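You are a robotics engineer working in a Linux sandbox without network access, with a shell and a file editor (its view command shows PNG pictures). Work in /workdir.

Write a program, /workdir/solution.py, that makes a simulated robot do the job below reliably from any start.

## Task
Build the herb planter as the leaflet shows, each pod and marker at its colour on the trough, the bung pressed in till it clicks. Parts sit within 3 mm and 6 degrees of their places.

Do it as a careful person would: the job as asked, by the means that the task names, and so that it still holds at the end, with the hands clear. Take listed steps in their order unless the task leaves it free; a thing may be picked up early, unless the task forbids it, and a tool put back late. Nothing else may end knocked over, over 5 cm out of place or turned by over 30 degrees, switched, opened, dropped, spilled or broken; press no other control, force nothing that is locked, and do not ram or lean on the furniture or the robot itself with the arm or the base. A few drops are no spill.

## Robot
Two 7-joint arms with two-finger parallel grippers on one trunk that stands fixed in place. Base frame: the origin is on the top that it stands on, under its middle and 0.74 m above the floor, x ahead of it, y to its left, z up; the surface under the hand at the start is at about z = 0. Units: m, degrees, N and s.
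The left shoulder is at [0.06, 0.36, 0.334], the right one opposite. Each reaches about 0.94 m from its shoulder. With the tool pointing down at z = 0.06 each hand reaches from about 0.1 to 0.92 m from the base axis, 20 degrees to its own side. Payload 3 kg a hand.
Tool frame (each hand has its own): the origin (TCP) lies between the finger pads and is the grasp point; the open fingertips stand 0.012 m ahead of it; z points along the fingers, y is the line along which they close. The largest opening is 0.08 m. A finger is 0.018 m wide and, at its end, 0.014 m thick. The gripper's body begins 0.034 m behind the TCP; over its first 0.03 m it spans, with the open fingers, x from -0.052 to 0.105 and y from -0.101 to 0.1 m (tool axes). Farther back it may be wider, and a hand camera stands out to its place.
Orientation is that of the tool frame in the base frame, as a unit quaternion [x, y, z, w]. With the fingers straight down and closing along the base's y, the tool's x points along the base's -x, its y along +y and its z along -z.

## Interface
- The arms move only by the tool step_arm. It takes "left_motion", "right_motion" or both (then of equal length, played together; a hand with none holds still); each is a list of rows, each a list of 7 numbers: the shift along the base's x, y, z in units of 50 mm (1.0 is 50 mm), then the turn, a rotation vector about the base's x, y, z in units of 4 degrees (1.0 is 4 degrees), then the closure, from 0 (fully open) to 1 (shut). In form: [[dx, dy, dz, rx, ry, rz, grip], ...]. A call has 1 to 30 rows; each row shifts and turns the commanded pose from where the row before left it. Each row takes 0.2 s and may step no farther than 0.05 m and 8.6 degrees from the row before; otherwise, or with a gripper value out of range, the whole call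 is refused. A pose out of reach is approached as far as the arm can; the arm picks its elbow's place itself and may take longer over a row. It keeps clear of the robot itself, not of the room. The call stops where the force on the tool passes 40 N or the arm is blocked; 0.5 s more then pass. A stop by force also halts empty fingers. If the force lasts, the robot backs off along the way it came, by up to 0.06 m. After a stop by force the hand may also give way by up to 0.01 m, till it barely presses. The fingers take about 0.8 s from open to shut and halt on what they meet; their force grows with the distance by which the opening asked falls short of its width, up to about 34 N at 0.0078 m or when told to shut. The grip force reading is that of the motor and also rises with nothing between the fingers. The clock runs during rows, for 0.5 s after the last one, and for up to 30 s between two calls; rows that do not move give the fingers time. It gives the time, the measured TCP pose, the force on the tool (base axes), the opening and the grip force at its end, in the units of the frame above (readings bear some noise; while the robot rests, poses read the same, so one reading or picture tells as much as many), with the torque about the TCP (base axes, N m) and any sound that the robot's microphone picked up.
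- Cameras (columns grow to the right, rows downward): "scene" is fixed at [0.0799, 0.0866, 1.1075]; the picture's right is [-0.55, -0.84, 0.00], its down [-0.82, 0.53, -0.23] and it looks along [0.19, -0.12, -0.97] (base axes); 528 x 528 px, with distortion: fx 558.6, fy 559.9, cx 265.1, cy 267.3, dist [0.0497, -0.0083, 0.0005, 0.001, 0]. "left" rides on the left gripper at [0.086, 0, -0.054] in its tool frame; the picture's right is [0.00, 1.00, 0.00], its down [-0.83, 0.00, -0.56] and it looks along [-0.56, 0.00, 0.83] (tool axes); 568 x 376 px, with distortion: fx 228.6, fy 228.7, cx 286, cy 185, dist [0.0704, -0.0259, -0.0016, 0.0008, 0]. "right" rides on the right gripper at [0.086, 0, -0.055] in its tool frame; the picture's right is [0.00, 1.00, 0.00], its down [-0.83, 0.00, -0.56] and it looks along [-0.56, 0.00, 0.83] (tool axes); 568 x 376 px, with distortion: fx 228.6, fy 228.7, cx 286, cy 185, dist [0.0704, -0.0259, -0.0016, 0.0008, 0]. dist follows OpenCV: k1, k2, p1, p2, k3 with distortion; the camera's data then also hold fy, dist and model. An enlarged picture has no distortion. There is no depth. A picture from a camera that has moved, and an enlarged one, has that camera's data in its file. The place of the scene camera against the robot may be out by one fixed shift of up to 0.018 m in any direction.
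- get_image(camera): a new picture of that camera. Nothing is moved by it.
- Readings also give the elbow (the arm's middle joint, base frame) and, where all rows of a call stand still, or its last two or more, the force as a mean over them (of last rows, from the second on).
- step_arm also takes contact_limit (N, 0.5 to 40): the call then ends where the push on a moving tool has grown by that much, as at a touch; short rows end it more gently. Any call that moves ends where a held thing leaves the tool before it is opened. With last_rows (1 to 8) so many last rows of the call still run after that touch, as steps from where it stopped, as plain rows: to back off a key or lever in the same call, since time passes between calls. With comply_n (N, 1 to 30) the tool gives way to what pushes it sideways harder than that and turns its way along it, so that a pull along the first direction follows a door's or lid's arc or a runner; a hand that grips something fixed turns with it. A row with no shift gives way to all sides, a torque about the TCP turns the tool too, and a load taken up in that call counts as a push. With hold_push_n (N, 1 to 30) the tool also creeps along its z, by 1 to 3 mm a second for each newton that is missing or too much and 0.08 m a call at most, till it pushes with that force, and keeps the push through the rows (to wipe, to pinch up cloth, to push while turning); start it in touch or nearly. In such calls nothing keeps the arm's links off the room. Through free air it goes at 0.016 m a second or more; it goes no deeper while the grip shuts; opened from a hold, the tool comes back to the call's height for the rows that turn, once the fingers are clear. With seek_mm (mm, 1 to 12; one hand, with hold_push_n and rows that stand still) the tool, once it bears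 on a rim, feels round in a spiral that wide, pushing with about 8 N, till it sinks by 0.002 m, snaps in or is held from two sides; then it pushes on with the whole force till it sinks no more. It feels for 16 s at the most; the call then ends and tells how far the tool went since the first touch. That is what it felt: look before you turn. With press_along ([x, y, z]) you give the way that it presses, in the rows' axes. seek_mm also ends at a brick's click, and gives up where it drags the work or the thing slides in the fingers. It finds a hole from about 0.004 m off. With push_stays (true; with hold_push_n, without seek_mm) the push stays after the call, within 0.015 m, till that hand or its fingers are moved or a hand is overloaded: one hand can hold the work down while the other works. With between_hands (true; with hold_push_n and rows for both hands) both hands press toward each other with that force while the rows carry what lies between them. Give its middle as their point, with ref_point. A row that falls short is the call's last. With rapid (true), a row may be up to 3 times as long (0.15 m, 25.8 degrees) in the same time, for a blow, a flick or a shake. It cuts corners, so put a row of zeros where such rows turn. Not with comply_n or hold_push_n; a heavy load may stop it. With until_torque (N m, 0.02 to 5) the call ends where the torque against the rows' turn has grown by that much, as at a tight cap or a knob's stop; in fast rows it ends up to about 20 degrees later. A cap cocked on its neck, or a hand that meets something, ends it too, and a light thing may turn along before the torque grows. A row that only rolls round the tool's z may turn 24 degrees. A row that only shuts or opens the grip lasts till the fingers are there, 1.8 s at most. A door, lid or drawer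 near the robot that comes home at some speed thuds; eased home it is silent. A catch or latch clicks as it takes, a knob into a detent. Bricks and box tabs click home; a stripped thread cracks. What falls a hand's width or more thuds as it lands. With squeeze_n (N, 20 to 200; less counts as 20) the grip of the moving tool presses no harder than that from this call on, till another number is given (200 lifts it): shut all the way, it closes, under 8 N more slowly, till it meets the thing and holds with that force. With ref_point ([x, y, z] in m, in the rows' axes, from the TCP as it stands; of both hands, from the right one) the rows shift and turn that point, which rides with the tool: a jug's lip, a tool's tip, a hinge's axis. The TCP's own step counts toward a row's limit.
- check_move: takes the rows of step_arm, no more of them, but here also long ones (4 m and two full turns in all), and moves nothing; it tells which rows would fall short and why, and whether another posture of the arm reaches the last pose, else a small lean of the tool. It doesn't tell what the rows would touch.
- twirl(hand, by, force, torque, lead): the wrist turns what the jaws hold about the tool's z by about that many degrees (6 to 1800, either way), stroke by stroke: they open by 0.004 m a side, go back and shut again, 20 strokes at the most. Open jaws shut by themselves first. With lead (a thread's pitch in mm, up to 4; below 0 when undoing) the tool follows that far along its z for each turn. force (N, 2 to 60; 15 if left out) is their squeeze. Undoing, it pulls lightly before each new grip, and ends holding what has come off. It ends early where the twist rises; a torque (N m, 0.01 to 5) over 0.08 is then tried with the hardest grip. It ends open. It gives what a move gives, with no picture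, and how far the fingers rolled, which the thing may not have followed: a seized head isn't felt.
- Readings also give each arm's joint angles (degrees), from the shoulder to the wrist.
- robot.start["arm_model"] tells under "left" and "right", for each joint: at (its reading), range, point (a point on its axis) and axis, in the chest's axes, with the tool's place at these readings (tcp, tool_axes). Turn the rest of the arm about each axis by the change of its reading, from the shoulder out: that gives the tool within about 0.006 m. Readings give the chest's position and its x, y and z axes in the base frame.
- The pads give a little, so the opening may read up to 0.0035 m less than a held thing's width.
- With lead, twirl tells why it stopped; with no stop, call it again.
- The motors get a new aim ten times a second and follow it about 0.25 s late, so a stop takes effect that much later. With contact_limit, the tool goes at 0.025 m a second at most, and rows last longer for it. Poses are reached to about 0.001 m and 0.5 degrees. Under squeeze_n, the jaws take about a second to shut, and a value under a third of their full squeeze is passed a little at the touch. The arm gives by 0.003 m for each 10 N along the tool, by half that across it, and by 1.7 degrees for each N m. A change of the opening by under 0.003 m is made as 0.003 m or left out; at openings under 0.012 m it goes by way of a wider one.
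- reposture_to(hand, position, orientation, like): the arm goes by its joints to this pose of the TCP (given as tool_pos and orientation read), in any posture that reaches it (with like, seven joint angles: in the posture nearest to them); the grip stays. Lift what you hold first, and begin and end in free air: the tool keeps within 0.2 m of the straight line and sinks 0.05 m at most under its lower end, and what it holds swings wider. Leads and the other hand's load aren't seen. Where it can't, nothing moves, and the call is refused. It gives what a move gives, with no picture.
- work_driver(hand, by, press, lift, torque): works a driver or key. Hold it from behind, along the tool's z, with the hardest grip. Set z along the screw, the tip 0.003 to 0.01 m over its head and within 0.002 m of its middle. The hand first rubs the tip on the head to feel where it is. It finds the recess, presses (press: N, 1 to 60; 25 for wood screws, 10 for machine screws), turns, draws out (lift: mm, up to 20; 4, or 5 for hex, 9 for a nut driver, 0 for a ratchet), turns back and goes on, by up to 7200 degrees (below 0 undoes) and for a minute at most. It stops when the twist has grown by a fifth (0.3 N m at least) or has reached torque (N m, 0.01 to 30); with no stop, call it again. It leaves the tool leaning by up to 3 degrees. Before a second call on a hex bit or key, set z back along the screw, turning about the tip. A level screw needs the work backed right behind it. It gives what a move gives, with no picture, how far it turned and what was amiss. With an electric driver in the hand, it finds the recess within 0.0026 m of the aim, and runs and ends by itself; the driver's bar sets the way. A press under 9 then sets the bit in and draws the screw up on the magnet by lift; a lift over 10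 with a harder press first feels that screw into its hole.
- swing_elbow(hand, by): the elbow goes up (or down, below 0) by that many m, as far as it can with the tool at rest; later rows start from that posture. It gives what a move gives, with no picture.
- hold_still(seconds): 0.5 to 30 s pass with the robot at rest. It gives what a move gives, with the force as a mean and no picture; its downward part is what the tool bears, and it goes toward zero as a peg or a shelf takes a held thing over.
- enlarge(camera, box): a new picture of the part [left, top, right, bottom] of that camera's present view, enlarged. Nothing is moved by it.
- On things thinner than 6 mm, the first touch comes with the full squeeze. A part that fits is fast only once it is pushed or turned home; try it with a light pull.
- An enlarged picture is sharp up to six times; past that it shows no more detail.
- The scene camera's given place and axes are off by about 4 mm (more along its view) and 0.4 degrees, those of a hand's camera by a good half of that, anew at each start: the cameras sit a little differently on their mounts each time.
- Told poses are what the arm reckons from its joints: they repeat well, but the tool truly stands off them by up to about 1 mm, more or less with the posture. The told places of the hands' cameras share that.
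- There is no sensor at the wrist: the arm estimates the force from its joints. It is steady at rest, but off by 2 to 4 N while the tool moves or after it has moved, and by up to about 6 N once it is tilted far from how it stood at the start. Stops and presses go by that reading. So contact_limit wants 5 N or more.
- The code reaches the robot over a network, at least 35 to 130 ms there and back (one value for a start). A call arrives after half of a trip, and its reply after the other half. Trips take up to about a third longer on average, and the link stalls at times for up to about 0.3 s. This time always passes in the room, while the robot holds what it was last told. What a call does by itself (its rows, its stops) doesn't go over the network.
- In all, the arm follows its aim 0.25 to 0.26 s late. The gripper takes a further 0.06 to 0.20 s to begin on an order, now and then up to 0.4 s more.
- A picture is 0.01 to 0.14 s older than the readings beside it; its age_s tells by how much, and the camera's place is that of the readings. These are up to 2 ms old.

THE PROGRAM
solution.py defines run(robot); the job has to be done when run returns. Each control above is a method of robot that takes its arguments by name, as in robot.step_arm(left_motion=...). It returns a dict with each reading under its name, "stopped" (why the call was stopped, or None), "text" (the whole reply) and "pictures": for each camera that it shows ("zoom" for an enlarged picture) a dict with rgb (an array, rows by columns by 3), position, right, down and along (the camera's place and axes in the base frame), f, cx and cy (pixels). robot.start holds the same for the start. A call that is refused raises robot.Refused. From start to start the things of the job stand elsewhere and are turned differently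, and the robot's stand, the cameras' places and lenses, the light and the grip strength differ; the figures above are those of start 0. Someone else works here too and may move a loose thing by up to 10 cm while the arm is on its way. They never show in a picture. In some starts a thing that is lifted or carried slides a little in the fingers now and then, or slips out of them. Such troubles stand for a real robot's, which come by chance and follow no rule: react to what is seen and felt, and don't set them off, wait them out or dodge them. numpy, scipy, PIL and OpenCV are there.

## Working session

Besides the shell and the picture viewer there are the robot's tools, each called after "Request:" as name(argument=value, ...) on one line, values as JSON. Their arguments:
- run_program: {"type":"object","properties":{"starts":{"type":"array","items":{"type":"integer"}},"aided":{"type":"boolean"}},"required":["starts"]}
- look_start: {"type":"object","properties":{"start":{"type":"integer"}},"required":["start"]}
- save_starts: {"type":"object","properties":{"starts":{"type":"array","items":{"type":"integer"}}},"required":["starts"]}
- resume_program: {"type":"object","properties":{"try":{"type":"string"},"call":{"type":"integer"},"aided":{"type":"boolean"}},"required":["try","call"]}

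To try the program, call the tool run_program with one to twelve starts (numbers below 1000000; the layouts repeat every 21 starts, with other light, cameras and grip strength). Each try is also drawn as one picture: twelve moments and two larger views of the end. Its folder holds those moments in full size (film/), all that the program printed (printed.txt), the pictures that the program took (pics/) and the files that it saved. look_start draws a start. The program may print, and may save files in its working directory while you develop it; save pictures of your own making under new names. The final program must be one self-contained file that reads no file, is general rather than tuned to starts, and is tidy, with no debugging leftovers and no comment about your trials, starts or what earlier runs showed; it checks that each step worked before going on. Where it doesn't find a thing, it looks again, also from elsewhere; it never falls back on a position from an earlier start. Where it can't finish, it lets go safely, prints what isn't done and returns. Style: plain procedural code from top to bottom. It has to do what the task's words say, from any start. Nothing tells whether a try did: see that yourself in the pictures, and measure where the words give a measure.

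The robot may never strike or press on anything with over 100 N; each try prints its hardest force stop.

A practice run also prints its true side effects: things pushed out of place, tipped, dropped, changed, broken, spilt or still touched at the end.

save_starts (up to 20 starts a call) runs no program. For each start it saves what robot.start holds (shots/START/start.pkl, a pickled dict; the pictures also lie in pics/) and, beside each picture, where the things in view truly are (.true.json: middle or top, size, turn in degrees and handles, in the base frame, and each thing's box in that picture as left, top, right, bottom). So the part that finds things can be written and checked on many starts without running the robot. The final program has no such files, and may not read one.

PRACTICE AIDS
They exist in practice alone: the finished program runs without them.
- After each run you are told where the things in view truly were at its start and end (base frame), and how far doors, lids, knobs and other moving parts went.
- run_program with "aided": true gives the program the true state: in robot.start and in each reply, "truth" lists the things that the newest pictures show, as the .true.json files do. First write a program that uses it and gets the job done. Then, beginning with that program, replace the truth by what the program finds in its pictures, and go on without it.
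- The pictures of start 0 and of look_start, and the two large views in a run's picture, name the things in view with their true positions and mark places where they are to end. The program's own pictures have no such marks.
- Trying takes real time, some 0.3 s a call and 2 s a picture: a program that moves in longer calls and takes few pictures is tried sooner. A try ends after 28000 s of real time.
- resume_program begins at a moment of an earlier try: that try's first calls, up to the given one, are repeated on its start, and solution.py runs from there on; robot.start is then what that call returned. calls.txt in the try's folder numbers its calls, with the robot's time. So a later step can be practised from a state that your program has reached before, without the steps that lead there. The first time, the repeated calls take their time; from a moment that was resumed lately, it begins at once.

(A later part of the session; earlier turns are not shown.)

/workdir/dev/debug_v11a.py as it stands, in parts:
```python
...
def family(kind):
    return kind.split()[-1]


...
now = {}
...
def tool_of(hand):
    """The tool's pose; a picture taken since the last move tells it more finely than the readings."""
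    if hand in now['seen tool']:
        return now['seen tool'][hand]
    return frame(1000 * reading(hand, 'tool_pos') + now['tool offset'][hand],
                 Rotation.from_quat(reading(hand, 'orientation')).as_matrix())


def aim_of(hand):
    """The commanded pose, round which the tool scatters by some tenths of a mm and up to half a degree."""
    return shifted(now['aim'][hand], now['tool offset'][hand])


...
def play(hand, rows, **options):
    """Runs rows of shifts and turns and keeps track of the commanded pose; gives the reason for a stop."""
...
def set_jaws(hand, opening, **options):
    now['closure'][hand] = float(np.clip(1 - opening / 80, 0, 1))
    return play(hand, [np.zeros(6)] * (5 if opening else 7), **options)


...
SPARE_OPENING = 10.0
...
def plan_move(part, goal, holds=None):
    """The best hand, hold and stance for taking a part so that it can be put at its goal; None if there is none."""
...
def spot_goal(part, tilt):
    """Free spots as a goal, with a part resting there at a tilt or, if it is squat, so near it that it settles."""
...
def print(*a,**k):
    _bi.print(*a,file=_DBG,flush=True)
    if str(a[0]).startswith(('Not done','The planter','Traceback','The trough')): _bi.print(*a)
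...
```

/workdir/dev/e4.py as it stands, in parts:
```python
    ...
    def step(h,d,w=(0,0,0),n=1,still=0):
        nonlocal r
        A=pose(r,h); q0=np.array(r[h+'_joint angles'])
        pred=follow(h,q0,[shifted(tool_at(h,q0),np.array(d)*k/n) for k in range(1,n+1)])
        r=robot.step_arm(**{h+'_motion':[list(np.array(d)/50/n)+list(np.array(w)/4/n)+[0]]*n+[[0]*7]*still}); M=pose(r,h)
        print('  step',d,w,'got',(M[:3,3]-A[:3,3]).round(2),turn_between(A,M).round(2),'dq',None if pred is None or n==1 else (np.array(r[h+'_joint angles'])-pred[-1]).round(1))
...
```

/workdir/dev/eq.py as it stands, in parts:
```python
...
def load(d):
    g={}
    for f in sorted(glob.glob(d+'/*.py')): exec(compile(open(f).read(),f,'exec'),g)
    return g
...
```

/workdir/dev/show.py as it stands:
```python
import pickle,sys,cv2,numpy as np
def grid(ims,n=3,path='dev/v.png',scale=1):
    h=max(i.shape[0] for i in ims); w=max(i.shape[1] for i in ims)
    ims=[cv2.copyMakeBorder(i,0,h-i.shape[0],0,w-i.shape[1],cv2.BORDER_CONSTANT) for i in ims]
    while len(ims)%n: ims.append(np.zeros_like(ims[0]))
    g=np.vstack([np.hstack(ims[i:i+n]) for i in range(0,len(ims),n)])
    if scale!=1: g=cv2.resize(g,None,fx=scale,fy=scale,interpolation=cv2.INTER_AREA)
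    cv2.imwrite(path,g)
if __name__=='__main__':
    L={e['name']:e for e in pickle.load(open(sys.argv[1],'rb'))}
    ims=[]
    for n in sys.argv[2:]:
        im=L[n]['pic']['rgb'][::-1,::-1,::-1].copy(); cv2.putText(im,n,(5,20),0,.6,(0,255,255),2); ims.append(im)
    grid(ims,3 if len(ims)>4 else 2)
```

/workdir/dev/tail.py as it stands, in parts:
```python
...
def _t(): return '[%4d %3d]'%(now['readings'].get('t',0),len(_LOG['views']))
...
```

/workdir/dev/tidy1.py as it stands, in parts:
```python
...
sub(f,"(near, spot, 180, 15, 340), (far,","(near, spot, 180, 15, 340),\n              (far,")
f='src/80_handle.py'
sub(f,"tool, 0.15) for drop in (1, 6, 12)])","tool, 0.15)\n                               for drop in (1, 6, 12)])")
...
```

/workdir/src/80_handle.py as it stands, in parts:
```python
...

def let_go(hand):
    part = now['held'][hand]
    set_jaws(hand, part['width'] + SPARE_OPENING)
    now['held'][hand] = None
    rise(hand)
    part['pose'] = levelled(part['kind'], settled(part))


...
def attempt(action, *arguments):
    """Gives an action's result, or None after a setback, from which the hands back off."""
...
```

```bash
cd /workdir && grep -H -B14 -A10 "passed its limit" runs/071_start313/debug.txt | cut -d- -f2- | cut -c1-230; for d in runs/071_*; do echo "--- $d"; grep -E "INJECTED|Setback|STAGE|NO PLAN|search|found|LOOK|Error|Not done" $d/debug.txt | cut -c1-150; done
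```

```text
[ 323  55]    confirm 0.60 [-0.58  0.11  0.71  0.12  0.56 -0.  ] 
[ 323  56]    trough 0.69 [-0.06  0.22 -0.08  0.03]
[ 323  56]    confirm 0.60 [-0.39 -0.25  0.59 -0.42  0.4  -0.  ] 
[ 323  57]    trough 0.73 [-0.09  0.04 -0.06  0.03]
[ 323  57]    confirm 0.58 [ 0.01 -0.32  0.63 -0.52  0.15 -0.  ] 
[ 323  57] == green pod: left cost 6 lean 0 yaw -165 at [329.  89.   9.   0. -30.]  (1s)
[ 330  58]    refit 0.68 (was 0.49) [-0.31  0.11  1.66] tilt 0.0 free 0.68/0.0
[ 335  59]    refit 0.76 (was 0.49) [ 0.17  0.17 -0.98] tilt 0.0 free 0.76/0.0
[ 344  59]    held 33.6 [ 0.14 -0.01  0.34 -0.01 -0.12 -0.04]
[ 347  61]    in hand 0.90 bottom [-0.86  0.18  0.55] top [-0.13  0.48  0.56] turn [ 0.27 -0.67 -0.  ] 
[ 347  61]    trough 0.90 [-0.01 -0.13  0.06 -0.05]
[ 350  63]    in hand 0.90 bottom [ 0.04  0.01 -0.01] top [-0.01  0.03 -0.01] turn [0.02 0.04 0.  ] 
[ 350  63]    trough 0.80 [-0.22 -0.06  0.05  0.02]
[ 358  63]    sink left -0.2 F [0.5 0.6 3.6] off [ 0.33 -0.4 ] at [-65.63   8.53  38.81] open 33.6
runs/071_start313/debug.txt:[ 360  63]      stopped: stopped in row 5 (left hand): the force on the tool passed its limit at 70 N (the readings are from after the stop) 
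[ 362  64]    trough 0.72 [-0.03  0.2  -0.34 -0.  ]
[ 362  64]    confirm 0.90 [ 0.16 -1.36  0.84  0.37  0.23 -0.  ] 
[ 362  64] == purple pod: left cost 5 lean 0 yaw 163 at [440.  81.   9.   0. -32.]  (1s)
[ 369  65]    refit 0.70 (was 0.47) [-0.36  0.28  1.64] tilt 0.0 free 0.70/0.2
[ 374  66]    refit 0.81 (was 0.47) [ 0.18 -0.07 -0.56] tilt 0.1 free 0.80/0.2
[ 382  66]    held 33.6 [-0.11 -0.16 -0.01 -0.14 -0.18 -0.09]
[ 386  68]    in hand 0.90 bottom [-0.29  0.02  0.64] top [1.11 0.52 0.66] turn [ 0.46 -1.28 -0.  ] 
[ 386  68]    trough 0.89 [ 0.31  0.07 -0.23 -0.01]
[ 390  70]    in hand 0.89 bottom [ 0.05 -0.03  0.  ] top [-0.    0.02  0.  ] turn [0.05 0.05 0.  ] 
[ 390  70]    trough 0.82 [ 0.05 -0.21  0.21  0.  ]
--- runs/071_start310
[ 268  44] LOOK OVER ('basket',) [ 171.58 -145.38  330.03]
[ 430  72] INJECTED MOVE 7 purple pod [ 432.91 -410.14   11.53]
[ 440  72] LOOK OVER ('pod',) [ 171.81 -144.63  328.29]
Setback: the purple pod does not show at its seat.
[ 455  77] search purple pod [ 357.81 -145.11   40.19]
[ 477  83]   found (array([ 434.22, -409.8 ,   10.48,    0.06, -129.71]), '0.73')
[1057 175] LOOK OVER ('dome', 'marker', 'float', 'post') [ 172.35 -145.99  328.63]
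[1115 191] LOOK OVER ('dome', 'marker', 'float', 'post') [ 172.84 -145.    329.81]
--- runs/071_start311
[ 105  18] LOOK OVER ('dome', 'marker', 'float', 'post') [ 159.41 -109.38  169.31]
Setback: the plate has slipped out of the fingers.
[ 107  18] search plate [ 244.44 -144.21  100.49]
[ 126  24]   found (array([ 246.73, -134.29,    9.85,    0.03,   89.98]), '0.65')
[ 308  52] LOOK OVER ('basket',) [ 180.36 -146.27  329.56]
[ 447  76] LOOK OVER ('pod',) [ 179.5  -146.98  329.45]
[1008 157] LOOK OVER ('dome', 'marker', 'float', 'post') [ 179.56 -146.28  328.99]
INJECTED nothing 19 marker
[1076 173] LOOK OVER ('dome', 'marker', 'float', 'post') [ 178.05 -146.44  328.17]
--- runs/071_start312
[ 283  46] LOOK OVER ('basket',) [151.39 -89.61 354.45]
[ 440  70] LOOK OVER ('pod',) [151.26 -87.32 354.73]
[ 684 109] == tube: right cost 77 lean 22 yaw -27 at [185. 264.   9.   0. 153.] STAGE (21s)
[1094 156] LOOK OVER ('dome', 'marker', 'float', 'post') [148.15 -87.52 356.04]
INJECTED nothing 19 dome
[1156 172] LOOK OVER ('dome', 'marker', 'float', 'post') [148.45 -87.81 354.56]
--- runs/071_start313
Setback: the basket has slipped out of the fingers.
[ 200  34] search basket [ 364.4  -370.08   94.9 ]
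[ 222  40]   found (array([ 363.7 , -369.61,   10.74,    0.03,  103.65]), '0.45')
[ 323  54] LOOK OVER ('basket',) [ 175.69 -135.34  327.3 ]
[ 460  78] LOOK OVER ('pod',) [ 176.68 -135.88  328.8 ]
[1000 163] LOOK OVER ('dome', 'marker', 'float', 'post') [ 176.23 -136.12  328.72]
INJECTED nothing 19 marker
[1068 179] LOOK OVER ('dome', 'marker', 'float', 'post') [ 175.74 -135.92  327.7 ]
--- runs/071_start314
[ 267  48] LOOK OVER ('basket',) [ 183.05 -111.25  328.52]
[ 381  72] LOOK OVER ('pod',) [ 182.62 -112.01  328.58]
[ 881 153] LOOK OVER ('dome', 'marker', 'float', 'post') [ 180.99 -112.54  328.35]
INJECTED nothing 19 marker
[ 947 169] LOOK OVER ('dome', 'marker', 'float', 'post') [ 183.03 -112.08  327.13]
--- runs/071_start315
Setback: the basket is not where it was.
[ 142  25] search basket [ 370.06 -297.75   10.87]
[ 162  31]   found (array([ 436.03, -326.37,   10.91,    0.03,   12.36]), '0.45')
[ 298  52] LOOK OVER ('basket',) [167.08 -81.61 328.66]
[ 443  76] LOOK OVER ('pod',) [165.73 -81.6  330.6 ]
Setback: the right hand was held up on its way down.
Setback: the post has slid down in the fingers.
Setback: the post has slipped out of the fingers.
[ 947 156] search post [401.02 275.45  95.47]
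[ 961 162]   found (array([401.48, 276.68,  11.52,   0.37,  10.86]), '0.59')
[1005 169] LOOK OVER ('dome', 'marker', 'float', 'post') [167.29 -81.26 329.06]
INJECTED nothing 19 marker
[1072 185] LOOK OVER ('dome', 'marker', 'float', 'post') [166.8  -78.94 329.46]
```

```bash
cd /workdir && python3 - <<'E'
import pickle
L=pickle.load(open('runs/071_start313/log.pkl','rb'))
ev=L['events']
k=[i for i,e in enumerate(ev) if 'passed its limit' in e[1]][0]
for e in ev[k-2:k+2]:
    print('\n'.join(l for l in e[1].splitlines() if not l.startswith(('right','chest')))[:1100]); print('-----')
E
awk '$2>345 && $2<366' runs/071_start313/calls.txt; python3 dev/spot.py runs/071_start313 362,-69,95 from=345 to=390 r=70 s=400
```

```text
t: 350.9
left_tool_pos: [0.3619, -0.0693, 0.1598]
left_orientation: [0.112, 0.994, 0.003, -0.003]
left_contact_force: [0.9, -0.9, 0.5]
left_mean force: [0.88, -0.82, 0.46]
left_moment: [0.15, 0.12, -0.07]
left_opening: 0.0336
left_gripper_force: 16.8
left_joint angles: [46.2, 11.6, 8.5, 132.0, -2.8, 36.9, 44.0]
left_elbow: [0.1499, 0.248, 0.6271]
left joints allow a turn about the tool's z of: [290.0, -80.0]
-----
t: 358.7
left_tool_pos: [0.3621, -0.0693, 0.1039]
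left_orientation: [0.113, 0.994, 0.003, -0.002]
left_contact_force: [0.5, 0.6, 3.6]
left_moment: [0.16, 0.17, 0.02]
left_opening: 0.0336
left_gripper_force: 17.1
left_joint angles: [46.7, 18.8, 7.7, 132.2, -5.0, 29.6, 45.5]
left_elbow: [0.1751, 0.2221, 0.607]
left joints allow a turn about the tool's z of: [290.0, -110.0]
-----
t: 360.7
left_tool_pos: [0.3621, -0.0691, 0.1022]
left_orientation: [0.113, 0.994, 0.002, -0.006]
left_contact_force: [0.3, -0.1, 0.7]
left_mean force: [0.86, 0.83, 3.81]
left_moment: [0.0, 0.15, -0.07]
left_opening: 0.0437
left_gripper_force: 0.0
left_joint angles: [46.4, 19.2, 7.9, 132.0, -4.4, 29.6, 44.9]
left_elbow: [0.1763, 0.2209, 0.606]
left joints allow a turn about the tool's z of: [290.0, -110.0]
stops so far: 1, the hardest at 70 N
stopped in row 5 (left hand): the force on the tool passed its limit at 70 N (the readings are from after the stop); the commanded pose is now the measured one
-----
t: 362.4
left_tool_pos: [0.362, -0.0692, 0.1326]
left_orientation: [0.112, 0.994, 0.002, -0.007]
left_contact_force: [0.8, 0.6, 0.8]
left_moment: [-0.01, 0.07, -0.11]
left_opening: 0.0437
left_gripper_force: 0.1
left_joint angles: [45.9, 15.1, 8.7, 132.1, -3.3, 33.6, 44.2]
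left_elbow: [0.1631, 0.2361, 0.618]
left joints allow a turn about the tool's z of: [290.0, -80.0]
stops so far: 1, the hardest at 70 N
-----
172 346.3 s reposture_to
173 347.2 s step_arm
174 347.3 s enlarge
175 347.4 s enlarge
176 350.9 s step_arm
177 351.0 s enlarge
178 351.1 s enlarge
179 358.7 s step_arm
180 360.7 s step_arm
181 362.4 s step_arm
182 362.5 s enlarge
183 365.4 s step_arm
7
```

View /workdir/dev/v.png

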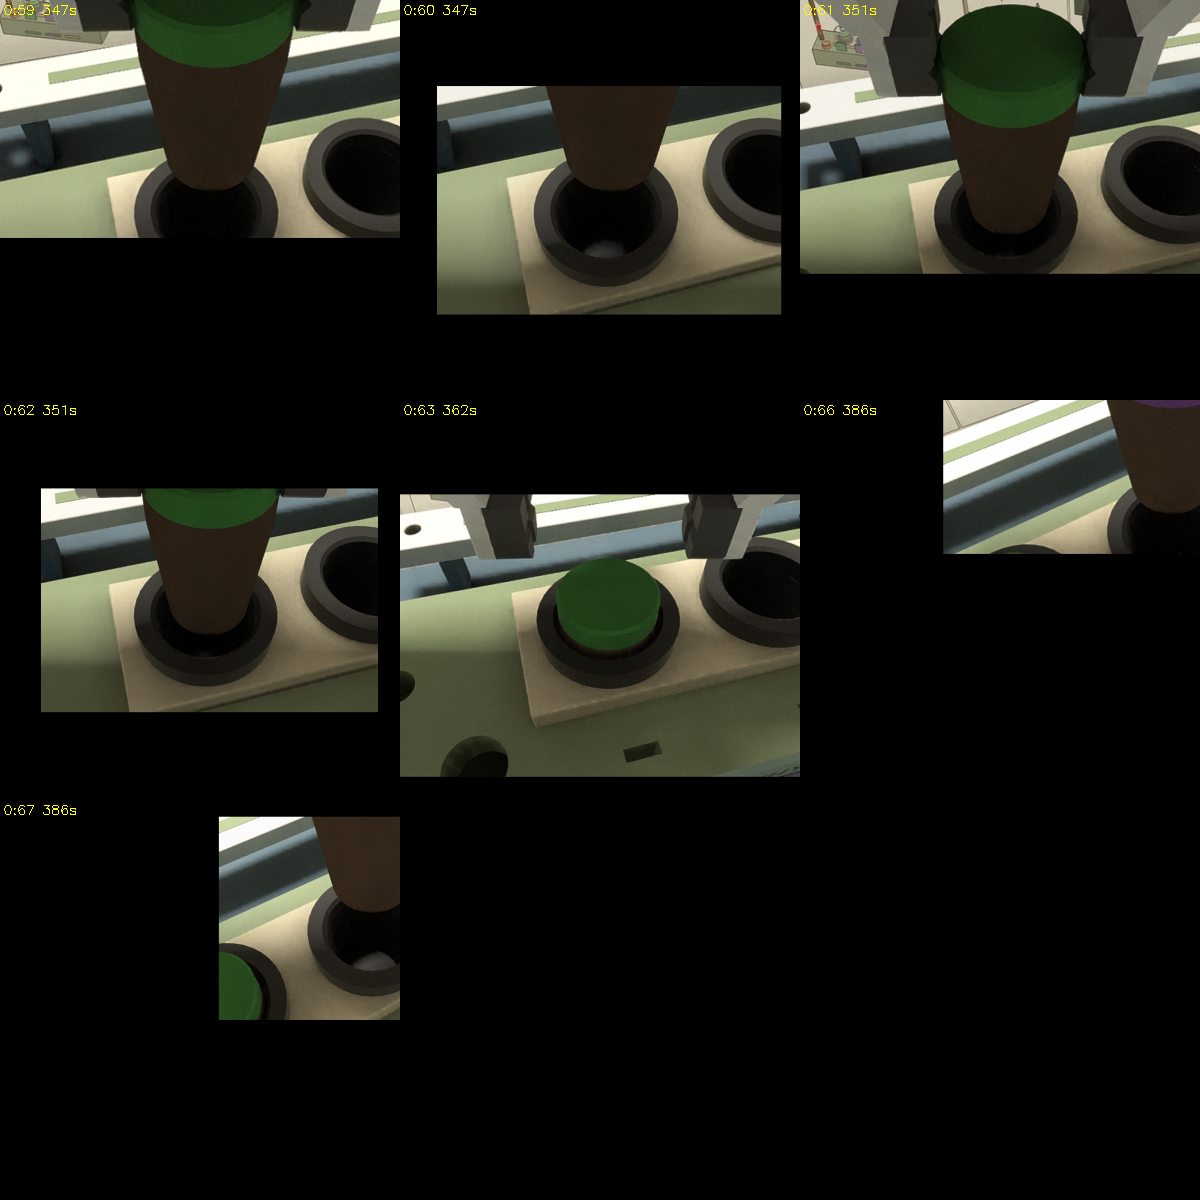

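```bash
cd /workdir && cat > dev/rel.py <<'E'
import pickle,glob,re,sys,json,numpy as np
from collections import defaultdict
def rd(t):
    d={}
    for l in t.splitlines():
        k,_,v=l.partition(': ')
        try: d[k]=json.loads(v)
        except Exception: d[k]=v
    return d
out=defaultdict(list)
for f in sorted(sum([glob.glob(a+'/log.pkl') for a in sys.argv[1:]],[])):
    ev=[rd(e[1]) for e in pickle.load(open(f,'rb'))['events']]
    ev=[e for e in ev if 'left_tool_pos' in e]
    for a,b in zip(ev,ev[1:]):
        for h in ('left','right'):
            o0,o1=1000*a[h+'_opening'],1000*b[h+'_opening']
            if a[h+'_gripper_force']>8 and 8<o1-o0<12:
                z0,z1=1000*a[h+'_tool_pos'][2],1000*b[h+'_tool_pos'][2]
                q=a[h+'_orientation']; lean=np.degrees(np.arccos(np.clip(-(1-2*(q[0]**2+q[1]**2)),-1,1)))
                k='pod' if 32<o0<35 and 98<z0<112 else 'basket' if 48<o0<53 and 88<z0<104 else 'dome' if 14<o0<17 and 128<z0<146 else 'plate' if 21<o0<24.5 and 74<z0<86 else 'marker' if 32<o0<35 and 88<z0<98 else 'bung' if 25<o0<28 else 'other'
                out[k].append((z0,z1,z1-z0,lean))
for k,v in out.items():
    v=np.array(v); up=v[v[:,3]<5]
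    print(k,len(v),'drop pct',np.percentile(v[:,2],[0,5,50,95,100]).round(1),'upright',len(up),'z after',np.percentile(up[:,1],[0,5,25,50,95]).round(1) if len(up) else '','z before',np.percentile(up[:,0],[0,5,50,95]).round(1) if len(up) else '')
E
python3 dev/rel.py 'runs/057*' 'runs/060*' 'runs/063*' 'runs/071*'
```

```text
plate 29 drop pct [-2.  -1.4 -1.   0.   0.1] upright 29 z after [77.2 77.3 78.2 78.7 82. ] z before [78.2 78.2 79.7 83. ]
basket 90 drop pct [-2.2 -1.5  0.   0.1  0.4] upright 49 z after [93.9 94.3 95.2 96.  97.9] z before [93.9 94.4 96.  97.9]
pod 120 drop pct [-2.2 -1.6  0.   0.1  0.1] upright 100 z after [ 97.2  98.9 102.2 104.2 107.4] z before [ 98.6  99.  104.7 107.6]
dome 89 drop pct [-2.  -1.9  0.   0.   0.1] upright 26 z after [133.9 134.5 135.8 136.4 138.3] z before [134.3 135.6 136.6 138.3]
marker 62 drop pct [-1.9 -1.3  0.   0.   0.1] upright 5 z after [96.2 96.3 96.9 97.1 97.4] z before [96.9 96.9 97.1 97.7]
bung 37 drop pct [-2.6 -1.4  0.   0.7  1. ] upright 21 z after [88.5 88.8 89.8 91.  94.8] z before [88.5 88.9 91.  94.8]
other 169 drop pct [-2.  -1.6 -0.6  0.   0.1] upright 86 z after [ 26.4  91.7 165.5 166.8 188.5] z before [ 27.3  93.  167.7 188.9]
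```

```bash
cd /workdir && python3 - <<'E'
p='src/80_handle.py'; s=open(p).read()
a='''def let_go(hand):
    part = now['held'][hand]
    set_jaws(hand, part['width'] + SPARE_OPENING)
'''
b='''def let_go(hand):
    """Eases off before opening, or the hand would spring down onto what lies under the fingertips."""
    part = now['held'][hand]
    spring = np.clip((tool_of(hand) - aim_of(hand))[2, 3], 0, 3)
    play(hand, [[0, 0, spring + 0.3, 0, 0, 0]])
    set_jaws(hand, part['width'] + SPARE_OPENING)
'''
assert a in s
open(p,'w').write(s.replace(a,b))
E
cat > dev/knock.py <<'E'

# ======== practice only: takes a seated part off behind the program's back, to exercise the look-over
_try0=try_step
_KN={}
def try_step(step):
    rng=np.random.default_rng(int(1e4*abs(np.sum(now['robot'].start['left_joint angles']))+1e6*abs(now['robot'].start['right_tool_pos'][0])))
    before,fam=[('bar','dome'),('bar','marker'),('bung','dome'),('bung','marker'),('bar','float')][rng.integers(5)]
    if step['kind']==before and not _KN:
        _KN['done']=1
        parts=[p for p in now['parts'] if family(p['kind'])==fam]
        for k in rng.permutation(len(parts)):
            part=parts[k]; saved=dict(part); part['seat']=None
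            plan=plan_move(part,spot_goal(part,0 if fam=='dome' else 90))
            if plan:
                attempt(move_part,plan)
                print(_t(),'INJECTED MOVE',before,part['kind'],None if part['pose'] is None else part['pose'][:3,3])
                part.update(saved); break
            part.update(saved)
        else:
            part=[p for p in now['parts'] if p['kind']=='dome'][1]; saved=dict(part); part['seat']=None
            plan=plan_move(part,spot_goal(part,0))
            if plan: attempt(move_part,plan)
            print(_t(),'INJECTED instead of',before,fam,bool(plan),None if part['pose'] is None else part['pose'][:3,3]); part.update(saved)
    return _try0(step)
E
dev/build.sh dev/tail.py dev/knock.py
```

```text
2544 lines
```

Request:
run_program(starts=[316,317,318,319,320,321])

```text
start 316: the program ran to its end; ended at 1225 s after 691 calls; force stops 0; side effects: none; picture: runs/072_start316/film.png
truly, at the start (base frame, m): herb planter trough middle [0.364, -0.108, 0.041], turned -88.0 degrees; pot plate middle [0.25, -0.111, 0.018], turned -88.0 degrees; pot basket middle [0.278, -0.346, 0.038], turned -88.0 degrees; seedling dome middle [0.242, -0.441, 0.037], turned 42.0 degrees; basil pod middle [0.368, 0.099, 0.042], turned -30.0 degrees; basil marker middle [0.301, 0.18, 0.034], turned -88.0 degrees; pot basket middle [0.459, -0.417, 0.038], turned -15.0 degrees; seedling dome middle [0.378, -0.509, 0.034], turned 9.0 degrees; thyme pod middle [0.473, 0.15, 0.042], turned -86.0 degrees; thyme marker middle [0.356, 0.182, 0.034], turned -88.0 degrees; pot basket middle [0.45, -0.322, 0.038], turned -15.0 degrees; seedling dome middle [0.471, -0.506, 0.034], turned 17.0 degrees; chives pod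 middle [0.228, 0.051, 0.042], turned 66.0 degrees; chives marker middle [0.246, 0.179, 0.034], turned -88.0 degrees; gauge tube middle [0.259, 0.244, 0.052], turned -88.0 degrees; level float middle [0.324, 0.246, 0.06], turned -88.0 degrees
truly, at the end (base frame, m): herb planter trough middle [0.363, -0.108, 0.041], turned -88.0 degrees; pot plate middle [0.371, -0.108, 0.074], turned -88.0 degrees; pot basket middle [0.373, -0.173, 0.063], turned -37.0 degrees; seedling dome middle [0.374, -0.173, 0.108], turned -75.0 degrees; basil pod middle [0.368, -0.042, 0.071], turned -86.0 degrees; basil marker middle [0.322, -0.043, 0.079], turned -88.0 degrees; pot basket middle [0.369, -0.042, 0.063], turned 61.0 degrees; seedling dome middle [0.371, -0.107, 0.108], turned 57.0 degrees; thyme pod middle [0.371, -0.107, 0.071], turned -96.0 degrees; thyme marker middle [0.324, -0.109, 0.079], turned -88.0 degrees; pot basket middle [0.371, -0.107, 0.063], turned 5.0 degrees; seedling dome middle [0.369, -0.042, 0.108], turned 124.0 degrees; chives pod middle [0.374, -0.173, 0.071], turned 50.0 degrees; chives marker middle [0.327, -0.175, 0.079], turned -88.0 degrees; gauge tube middle [0.337, -0.23, 0.06], turned 102.0 degrees; level float middle [0.337, -0.23, 0.068], turned -61.0 degrees
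The planter is built.

start 317: the program ran to its end; ended at 1081 s after 600 calls; force stops 0; side effects: none; picture: runs/072_start317/film.png
truly, at the start (base frame, m): herb planter trough middle [0.362, -0.133, 0.041], turned -91.0 degrees; pot plate middle [0.258, -0.112, 0.018], turned -96.0 degrees; pot basket middle [0.264, -0.366, 0.038], turned -91.0 degrees; seedling dome middle [0.265, -0.494, 0.037], turned 121.0 degrees; basil pod middle [0.35, 0.092, 0.042], turned -91.0 degrees; basil marker middle [0.316, 0.158, 0.034], turned -91.0 degrees; pot basket middle [0.356, -0.368, 0.038], turned -91.0 degrees; seedling dome middle [0.354, -0.463, 0.037], turned -91.0 degrees; thyme pod middle [0.456, 0.076, 0.042], turned -26.0 degrees; thyme marker middle [0.371, 0.157, 0.034], turned -91.0 degrees; pot basket middle [0.485, -0.365, 0.038], turned 149.0 degrees; seedling dome middle [0.447, -0.54, 0.033], turned 36.0 degrees; chives pod middle [0.223, 0.087, 0.042], turned 69.0 degrees; chives marker middle [0.261, 0.159, 0.034], turned -91.0 degrees; gauge tube middle [0.278, 0.224, 0.052], turned -91.0 degrees; level float middle [0.343, 0.223, 0.06], turned -91.0 degrees
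truly, at the end (base frame, m): herb planter trough middle [0.362, -0.133, 0.041], turned -92.0 degrees; pot plate middle [0.37, -0.134, 0.074], turned -92.0 degrees; pot basket middle [0.368, -0.199, 0.063], turned -31.0 degrees; seedling dome middle [0.368, -0.199, 0.108], turned 172.0 degrees; basil pod middle [0.372, -0.067, 0.071], turned -146.0 degrees; basil marker middle [0.325, -0.066, 0.079], turned -92.0 degrees; pot basket middle [0.37, -0.134, 0.063], turned -48.0 degrees; seedling dome middle [0.37, -0.134, 0.108], turned -25.0 degrees; thyme pod middle [0.369, -0.134, 0.071], turned -45.0 degrees; thyme marker middle [0.323, -0.132, 0.079], turned -91.0 degrees; pot basket middle [0.372, -0.067, 0.063], turned -152.0 degrees; seedling dome middle [0.372, -0.067, 0.108], turned 156.0 degrees; chives pod middle [0.367, -0.199, 0.071], turned 0.0 degrees; chives marker middle [0.321, -0.198, 0.079], turned -91.0 degrees; gauge tube middle [0.329, -0.253, 0.06], turned 43.0 degrees; level float middle [0.329, -0.253, 0.068], turned -61.0 degrees
The planter is built.

start 318: the program ran to its end; ended at 1435 s after 759 calls; force stops 0; side effects: none; picture: runs/072_start318/film.png
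truly, at the start (base frame, m): herb planter trough middle [0.362, 0.001, 0.041], turned -89.0 degrees; pot plate middle [0.248, -0.002, 0.018], turned -89.0 degrees; pot basket middle [0.248, -0.241, 0.038], turned 85.0 degrees; seedling dome middle [0.24, -0.349, 0.037], turned -83.0 degrees; basil pod middle [0.338, 0.225, 0.042], turned -89.0 degrees; basil marker middle [0.302, 0.289, 0.034], turned -89.0 degrees; pot basket middle [0.351, -0.211, 0.038], turned -97.0 degrees; seedling dome middle [0.368, -0.329, 0.037], turned -89.0 degrees; thyme pod middle [0.482, 0.238, 0.042], turned -60.0 degrees; thyme marker middle [0.357, 0.291, 0.034], turned -89.0 degrees; pot basket middle [0.438, -0.255, 0.038], turned 8.0 degrees; seedling dome middle [0.521, -0.367, 0.034], turned -23.0 degrees; chives pod middle [0.213, 0.228, 0.042], turned -39.0 degrees; chives marker middle [0.247, 0.288, 0.034], turned -89.0 degrees; gauge tube middle [0.26, 0.353, 0.052], turned -89.0 degrees; level float middle [0.325, 0.355, 0.06], turned -89.0 degrees
truly, at the end (base frame, m): herb planter trough middle [0.361, 0.001, 0.041], turned -89.0 degrees; pot plate middle [0.369, 0.001, 0.074], turned -89.0 degrees; pot basket middle [0.371, -0.066, 0.063], turned 128.0 degrees; seedling dome middle [0.37, -0.065, 0.108], turned 4.0 degrees; basil pod middle [0.368, 0.067, 0.071], turned -96.0 degrees; basil marker middle [0.321, 0.066, 0.079], turned -89.0 degrees; pot basket middle [0.369, 0.001, 0.063], turned -86.0 degrees; seedling dome middle [0.369, 0.0, 0.108], turned -51.0 degrees; thyme pod middle [0.37, 0.001, 0.071], turned -160.0 degrees; thyme marker middle [0.322, 0.0, 0.079], turned -88.0 degrees; pot basket middle [0.368, 0.067, 0.063], turned 43.0 degrees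; seedling dome middle [0.367, 0.067, 0.108], turned 63.0 degrees; chives pod middle [0.371, -0.065, 0.071], turned -94.0 degrees; chives marker middle [0.324, -0.066, 0.079], turned -89.0 degrees; gauge tube middle [0.334, -0.121, 0.06], turned -14.0 degrees; level float middle [0.334, -0.121, 0.068], turned 120.0 degrees
The planter is built.

start 319: the program ran to its end; ended at 1419 s after 700 calls; force stops 0; side effects: none; picture: runs/072_start319/film.png
truly, at the start (base frame, m): herb planter trough middle [0.308, -0.08, 0.041], turned -90.0 degrees; pot plate middle [0.194, -0.08, 0.018], turned -90.0 degrees; pot basket middle [0.22, -0.325, 0.038], turned -173.0 degrees; seedling dome middle [0.161, -0.44, 0.037], turned 2.0 degrees; basil pod middle [0.29, 0.145, 0.042], turned -90.0 degrees; basil marker middle [0.255, 0.21, 0.034], turned -90.0 degrees; pot basket middle [0.307, -0.315, 0.038], turned -90.0 degrees; seedling dome middle [0.269, -0.481, 0.034], turned -12.0 degrees; thyme pod middle [0.441, 0.188, 0.042], turned 0.0 degrees; thyme marker middle [0.31, 0.21, 0.034], turned -90.0 degrees; pot basket middle [0.383, -0.302, 0.038], turned -65.0 degrees; seedling dome middle [0.446, -0.415, 0.037], turned 79.0 degrees; chives pod middle [0.197, 0.086, 0.042], turned 35.0 degrees; chives marker middle [0.2, 0.21, 0.034], turned -90.0 degrees; gauge tube middle [0.215, 0.275, 0.052], turned -90.0 degrees; level float middle [0.28, 0.275, 0.06], turned -90.0 degrees
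truly, at the end (base frame, m): herb planter trough middle [0.308, -0.083, 0.041], turned -90.0 degrees; pot plate middle [0.316, -0.083, 0.074], turned -90.0 degrees; pot basket middle [0.315, -0.148, 0.063], turned -124.0 degrees; seedling dome middle [0.315, -0.148, 0.108], turned 0.0 degrees; basil pod middle [0.316, -0.017, 0.071], turned -85.0 degrees; basil marker middle [0.269, -0.017, 0.079], turned -90.0 degrees; pot basket middle [0.316, -0.083, 0.063], turned -113.0 degrees; seedling dome middle [0.315, -0.084, 0.108], turned 35.0 degrees; thyme pod middle [0.315, -0.083, 0.071], turned -38.0 degrees; thyme marker middle [0.269, -0.083, 0.079], turned -90.0 degrees; pot basket middle [0.316, -0.017, 0.063], turned -4.0 degrees; seedling dome middle [0.316, -0.016, 0.108], turned 156.0 degrees; chives pod middle [0.316, -0.148, 0.071], turned 68.0 degrees; chives marker middle [0.269, -0.149, 0.079], turned -90.0 degrees; gauge tube middle [0.277, -0.204, 0.06], turned -62.0 degrees; level float middle [0.277, -0.204, 0.068], turned 100.0 degrees
The planter is built.

start 320: the program ran to its end; ended at 1836 s after 948 calls; force stops 0; side effects: none; picture: runs/072_start320/film.png
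truly, at the start (base frame, m): herb planter trough middle [0.353, -0.109, 0.041], turned -87.0 degrees; pot plate middle [0.216, -0.12, 0.018], turned -110.0 degrees; pot basket middle [0.313, -0.334, 0.038], turned -165.0 degrees; seedling dome middle [0.219, -0.514, 0.032], turned -12.0 degrees; basil pod middle [0.323, 0.115, 0.042], turned -87.0 degrees; basil marker middle [0.285, 0.178, 0.034], turned -87.0 degrees; pot basket middle [0.272, -0.423, 0.038], turned -75.0 degrees; seedling dome middle [0.377, -0.486, 0.037], turned 52.0 degrees; thyme pod middle [0.398, 0.119, 0.042], turned -87.0 degrees; thyme marker middle [0.34, 0.181, 0.034], turned -87.0 degrees; pot basket middle [0.468, -0.322, 0.038], turned 89.0 degrees; seedling dome middle [0.486, -0.422, 0.037], turned 34.0 degrees; chives pod middle [0.226, 0.081, 0.042], turned -70.0 degrees; chives marker middle [0.23, 0.176, 0.034], turned -87.0 degrees; gauge tube middle [0.242, 0.241, 0.052], turned -87.0 degrees; level float middle [0.307, 0.245, 0.06], turned -87.0 degrees
truly, at the end (base frame, m): herb planter trough middle [0.352, -0.108, 0.041], turned -87.0 degrees; pot plate middle [0.36, -0.108, 0.074], turned -87.0 degrees; pot basket middle [0.361, -0.108, 0.063], turned -105.0 degrees; seedling dome middle [0.364, -0.174, 0.108], turned 77.0 degrees; basil pod middle [0.357, -0.042, 0.071], turned -114.0 degrees; basil marker middle [0.31, -0.045, 0.079], turned -87.0 degrees; pot basket middle [0.364, -0.174, 0.063], turned -66.0 degrees; seedling dome middle [0.36, -0.107, 0.108], turned 112.0 degrees; thyme pod middle [0.361, -0.108, 0.071], turned -92.0 degrees; thyme marker middle [0.314, -0.11, 0.079], turned -87.0 degrees; pot basket middle [0.357, -0.042, 0.063], turned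 128.0 degrees; seedling dome middle [0.357, -0.042, 0.108], turned 27.0 degrees; chives pod middle [0.363, -0.174, 0.071], turned -102.0 degrees; chives marker middle [0.317, -0.176, 0.079], turned -87.0 degrees; gauge tube middle [0.329, -0.231, 0.06], turned 119.0 degrees; level float middle [0.328, -0.231, 0.068], turned -71.0 degrees
Not done: bar.

start 321: the program ran to its end; ended at 1909 s after 913 calls; force stops 0; side effects: none; picture: runs/072_start321/film.png
truly, at the start (base frame, m): herb planter trough middle [0.289, -0.176, 0.041], turned -87.0 degrees; pot plate middle [0.157, -0.114, 0.018], turned -88.0 degrees; pot basket middle [0.186, -0.359, 0.038], turned 76.0 degrees; basil pod middle [0.26, 0.048, 0.042], turned -87.0 degrees; basil marker middle [0.222, 0.111, 0.034], turned -87.0 degrees; pot basket middle [0.3, -0.41, 0.038], turned -87.0 degrees; seedling dome middle [0.305, -0.505, 0.037], turned -87.0 degrees; thyme pod middle [0.405, 0.064, 0.042], turned -14.0 degrees; thyme marker middle [0.277, 0.114, 0.034], turned -87.0 degrees; pot basket middle [0.439, -0.386, 0.038], turned -69.0 degrees; seedling dome middle [0.413, -0.538, 0.037], turned -24.0 degrees; chives pod middle [0.185, 0.044, 0.042], turned -87.0 degrees; chives marker middle [0.167, 0.109, 0.034], turned -87.0 degrees; gauge tube middle [0.179, 0.174, 0.052], turned -87.0 degrees; level float middle [0.244, 0.178, 0.06], turned -87.0 degrees; lamp post middle [0.347, 0.118, 0.095], turned -87.0 degrees
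truly, at the end (base frame, m): herb planter trough middle [0.289, -0.176, 0.041], turned -87.0 degrees; pot plate middle [0.297, -0.175, 0.074], turned -87.0 degrees; pot basket middle [0.301, -0.242, 0.063], turned 156.0 degrees; seedling dome middle [0.3, -0.241, 0.108], turned -127.0 degrees; basil pod middle [0.294, -0.11, 0.071], turned -102.0 degrees; basil marker middle [0.247, -0.111, 0.079], turned -87.0 degrees; pot basket middle [0.298, -0.175, 0.063], turned -71.0 degrees; seedling dome middle [0.368, -0.493, 0.037], turned -84.0 degrees; thyme pod middle [0.297, -0.174, 0.071], turned -12.0 degrees; thyme marker middle [0.251, -0.178, 0.079], turned -87.0 degrees; pot basket middle [0.294, -0.11, 0.063], turned -46.0 degrees; seedling dome middle [0.294, -0.11, 0.108], turned 52.0 degrees; chives pod middle [0.302, -0.241, 0.071], turned -84.0 degrees; chives marker middle [0.254, -0.244, 0.079], turned -87.0 degrees; gauge tube middle [0.265, -0.298, 0.06], turned 131.0 degrees; level float middle [0.265, -0.298, 0.068], turned -34.0 degrees
Not done: dome, dome, green marker, purple marker, yellow marker, float, post, post, bar.
```

```bash
cd /workdir && for d in runs/072_*; do echo "--- $d"; grep -E "INJECTED|Setback|STAGE|NO PLAN|search|found|LOOK|Error|Not done|== bar|set down" $d/debug.txt | cut -c1-130 | uniq -c | cut -c5- | sed -n '3,48p'; done
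```

```text
--- runs/072_start316
  1 [ 358  63] search yellow pod [230.64  48.01  46.37]
  1 [ 382  69]   found (array([ 227.67,   50.53,   15.39,    0.08, -126.6 ]), '0.66')
  1 [ 449  76] LOOK OVER ('pod',) [ 183.15 -110.28  333.23]
  1 Setback: the dome is not where it was.
  1 [ 473  81] search dome [ 469.87 -497.46   10.1 ]
  1 [ 488  87]   found (array([ 469.14, -591.64,    1.34,    0.18,    0.18]), '0.55')
  1 [ 797 133] INJECTED instead of bung marker True [ 434.21 -425.45   12.88]
  1 Setback: the post has slipped out of the fingers.
  1 [ 981 155] search post [425.52 182.38 103.24]
  1 [ 995 161]   found (array([ 425.67,  184.43,   13.11,    0.09, -112.58]), '0.50')
  1 [1078 175] LOOK OVER ('dome', 'marker', 'float', 'post') [ 183.5  -107.92  332.39]
  1 Setback: the dome does not show at its seat.
  1 [1091 179] search dome [368.24 -41.82  84.02]
  1 [1117 185]   found (array([ 434.72, -427.4 ,   11.02,    0.12,  -48.93]), '0.47')
  1 [1156 200] == bar: left cost 6 lean 0 yaw 92 at [ 481. -104.   52.    0.  -88.]  (0s)
  1 [1216 207] LOOK OVER ('dome', 'marker', 'float', 'post') [ 182.04 -108.58  331.75]
--- runs/072_start317
  1 [ 686 119] INJECTED instead of bung marker True [ 413.31 -454.22    8.81]
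  1 [ 937 153] LOOK OVER ('dome', 'marker', 'float', 'post') [ 182.82 -130.74  326.71]
  1 Setback: the dome does not show at its seat.
  1 [ 952 158] search dome [ 369.75 -133.49   79.67]
  1 [ 975 164]   found (array([ 413.77, -455.22,    8.85,    0.11,  -45.05]), '0.42')
  1 [1020 179] == bar: left cost 7 lean 0 yaw 88 at [ 479. -136.   48.    0.  -92.]  (0s)
  1 [1071 186] LOOK OVER ('dome', 'marker', 'float', 'post') [ 183.51 -132.08  327.19]
--- runs/072_start318
  1 [ 665 117] == bung: right cost 52 lean 37 yaw -144 at [ 169. -166.   22.  180.   81.] STAGE (21s)
  1 Setback: the bung is not where it was.
  1 [ 744 122] search bung [ 339.11 -274.48   25.5 ]
  1 [ 770 128]   found (array([ 327.56, -266.59,   20.26,   60.89,   36.09]), '0.40')
  1 [1017 162] LOOK OVER ('dome', 'marker', 'float', 'post') [184.36   0.29 329.32]
  1 [1067 176] INJECTED MOVE bar dome [ 429.35 -317.89   11.86]
  1 [1067 176] == bar: right cost 6 lean 0 yaw -89 at [479.   3.  50.   0. -89.]  (0s)
  1 [1125 183] LOOK OVER ('dome', 'marker', 'float', 'post') [183.2    0.5  327.55]
  1 Setback: the dome does not show at its seat.
  1 [1140 188] search dome [370.37   1.22  82.43]
  1 [1165 194]   found (array([ 428.86, -317.75,   10.35,    0.05,  -38.51]), '0.51')
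  1 [1269 213] == bar: left cost 15 lean 0 yaw -90 at [178. -24.  -0.   0.  90.]  (0s)
  1 Setback: the bar stuck 11 mm short of its seat.
  1 Setback: the bar does not sit right.
  1 [1377 225] == bar: right cost 4 lean 2 yaw -89 at [371.  -2. 181.   2.  91.]  (0s)
--- runs/072_start319
  1 [ 639 109] == tube: right cost 26 lean 15 yaw -45 at [215. 275.  11.   0.  30.] STAGE (24s)
  1 [ 797 124] INJECTED MOVE bung dome [ 248.53 -340.27   10.69]
  1 [ 797 124] == bung: left cost 94 lean 30 yaw 47 at [ 118. -251.   21.  180.   77.] STAGE (30s)
  1 Setback: the left hand was held up on its way down.
  1 [ 840 125] == bung: left cost 105 lean 30 yaw 70 at [ 117. -251.   22.  180.  145.] STAGE (32s)
  1 Setback: the bung has to be taken another way.
  1 [1239 164] LOOK OVER ('dome', 'marker', 'float', 'post') [171.16 -83.3  357.21]
  1 Setback: the dome does not show at its seat.
  1 [1253 169] search dome [315.66 -82.93  81.87]
  1 [1293 175]   found (array([ 249.26, -339.35,   11.45,    0.03,  -23.7 ]), '0.62')
  1 [1355 191] == bar: left cost 6 lean 0 yaw 90 at [425. -80.  50.   0. -90.]  (0s)
  1 [1404 198] LOOK OVER ('dome', 'marker', 'float', 'post') [170.22 -83.04 357.72]
--- runs/072_start320
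  1 [ 150  25] search basket [ 467.96 -321.23   77.32]
  1 [ 165  31]   found (array([ 466.62, -322.64,   10.93,    0.01,   48.1 ]), '0.45')
  1 [ 304  52] LOOK OVER ('basket',) [ 174.81 -106.81  330.49]
  1 [ 458  76] LOOK OVER ('pod',) [ 174.66 -108.66  330.58]
  1 Setback: the purple marker stuck 4 mm short of its seat.
  1 [1013 169] LOOK OVER ('dome', 'marker', 'float', 'post') [ 173.74 -106.91  329.88]
  1 [1071 185] INJECTED MOVE bar dome [ 427.02 -424.7    11.96]
  1 [1071 185] == bar: left cost 6 lean 0 yaw 93 at [ 470. -102.   51.    0.  -87.]  (0s)
  1 [1126 192] LOOK OVER ('dome', 'marker', 'float', 'post') [ 173.87 -106.37  330.08]
  1 Setback: the dome does not show at its seat.
  1 [1145 196] search dome [357.39 -41.17  82.47]
  1 [1171 202]   found (array([ 426.96, -424.37,   11.92,    0.05,  -57.03]), '0.46')
  1 [1291 225] == bar: left cost 14 lean 0 yaw 90 at [ 169. -217.    0.    0.  -90.]  (0s)
  1 Setback: the left hand was held up on its way down.
  1 [1324 227] == bar: right cost 31 lean 0 yaw 90 at [ 173. -217.   -0.    0.  -90.]  (0s)
  1 Setback: the right hand was held up on its way down.
  1 [1360 229] == bar: left cost 31 lean 10 yaw 90 at [ 170. -216.    1.    0.  -90.]  (0s)
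  1 Setback: the left hand was held up on its way down.
  1 [1399 231] == bar: left cost 39 lean 10 yaw 90 at [ 173. -217.   -0.    0.  -90.]  (4s)
  1 Setback: the left hand was held up on its way down.
  1 [1421 233] == bar: right cost 56 lean 0 yaw 90 at [ 173. -216.    1.    0.  -90.]  (3s)
  1 Setback: the right hand was held up on its way down.
  1 [1457 235] == bar: left cost 59 lean 10 yaw 90 at [ 170. -216.    1.    0.  -90.]  (4s)
  1 Setback: the left hand was held up on its way down.
  1 [1498 237] == bar: left cost 67 lean 10 yaw 90 at [ 173. -217.   -0.    0.  -90.]  (4s)
  1 Setback: the left hand was held up on its way down.
  1 [1520 239] == bar: right cost 53 lean 10 yaw 90 at [ 173. -216.    1.    0.  -90.]  (2s)
  1 Setback: the right hand was held up on its way down.
  1 [1559 241] == bar: left cost 88 lean 10 yaw 90 at [ 169. -216.    1.    0.  -90.]  (4s)
  1 Setback: the left hand was held up on its way down.
  1 [1602 243] == bar: left cost 97 lean 10 yaw 90 at [ 173. -217.   -0.    0.  -90.]  (4s)
  1 Setback: the left hand was held up on its way down.
  1 [1624 245] == bar: right cost 100 lean 0 yaw 90 at [ 173. -216.    1.    0.  -90.]  (3s)
  1 Setback: the right hand was held up on its way down.
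  1 [1661 247] == bar: left cost 116 lean 10 yaw 90 at [ 170. -216.    1.    0.  -90.]  (4s)
  1 Setback: the left hand was held up on its way down.
  1 [1704 249] == bar: right cost 92 lean 10 yaw 90 at [ 173. -217.   -0.    0.  -90.]  (3s)
  1 Setback: the right hand was held up on its way down.
  1 [1741 251] == bar: left cost 141 lean 0 yaw 90 at [ 170. -217.    0.    0.  -90.]  (4s)
  1 Setback: the left hand was held up on its way down.
  1 [1785 253] == bar: right cost 148 lean 0 yaw 90 at [ 173. -216.   -0.    0.  -90.]  (3s)
  1 Setback: the right hand was held up on its way down.
  1 Not done: bar.
--- runs/072_start321
  1 [ 730 119] == bung: left cost 67 lean 21 yaw 178 at [ 163. -255.   10.    0.   76.] STAGE (16s)
  1 [1094 157] LOOK OVER ('dome', 'marker', 'float', 'post') [ 151.05 -175.41  357.08]
  1 [1151 170] INJECTED instead of bar marker True [ 364.39 -492.17   10.64]
  1 [1151 170] == bar: left cost 7 lean 0 yaw 93 at [ 405. -170.   50.    0.  -87.]  (0s)
  1 [1206 177] LOOK OVER ('dome', 'marker', 'float', 'post') [ 151.67 -174.15  356.  ]
  1 Setback: the dome does not show at its seat.
  1 [1219 182] search dome [ 296.75 -174.8    81.46]
  1 [1245 188]   found (array([ 364.6 , -491.29,   10.77,    0.11,  -30.59]), '0.51')
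  1 Setback: the bar cannot be taken as it seems to lie.
  1 [1245 188] search bar [ 296.79 -174.68  176.46]
  1 [1276 194]   found (array([ 297.23, -174.41,  175.49,    0.12,  -87.27]), '0.78')
  1 [1276 194] == dome: right cost 30 lean 7 yaw -31 at [ 365. -491.   11.    0.  -31.] STAGE (17s)
  1 [1338 199] == dome: right cost 43 lean 8 yaw -30 at [ 364. -492.   11.    0.   -0.] STAGE (18s)
  1 [1390 205] == dome: right cost 58 lean 8 yaw -30 at [ 364. -492.   11.    0.    0.] STAGE (16s)
  1 [1437 209] == dome: right cost 73 lean 8 yaw -30 at [ 364. -493.   11.    0.    0.] STAGE (17s)
  1 [1488 214] == dome: right cost 88 lean 7 yaw -30 at [ 364. -493.   11.    0.   -0.] STAGE (19s)
  1 [1543 220] == dome: right cost 103 lean 7 yaw -30 at [ 364. -492.   11.    0.   -0.] STAGE (18s)
  1 [1595 225] == dome: right cost 118 lean 7 yaw -30 at [ 364. -492.   11.    0.   -0.] STAGE (18s)
  1 [1646 230] == dome: right cost 133 lean 7 yaw -30 at [ 364. -492.   11.    0.   -0.] STAGE (18s)
  1 [1697 235] == dome: right cost 148 lean 8 yaw -30 at [ 364. -492.   11.    0.    0.] STAGE (18s)
  1 [1751 241] == dome: right cost 163 lean 8 yaw -30 at [ 364. -492.   11.    0.    0.] STAGE (18s)
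  1 [1803 246] == dome: right cost 178 lean 8 yaw -30 at [ 364. -492.   11.    0.    0.] STAGE (18s)
  1 [1853 251] == dome: right cost 193 lean 8 yaw -30 at [ 364. -492.   11.    0.    0.] STAGE (18s)
  1 Not done: dome, dome, green marker, purple marker, yellow marker, float, post, post, bar.
```

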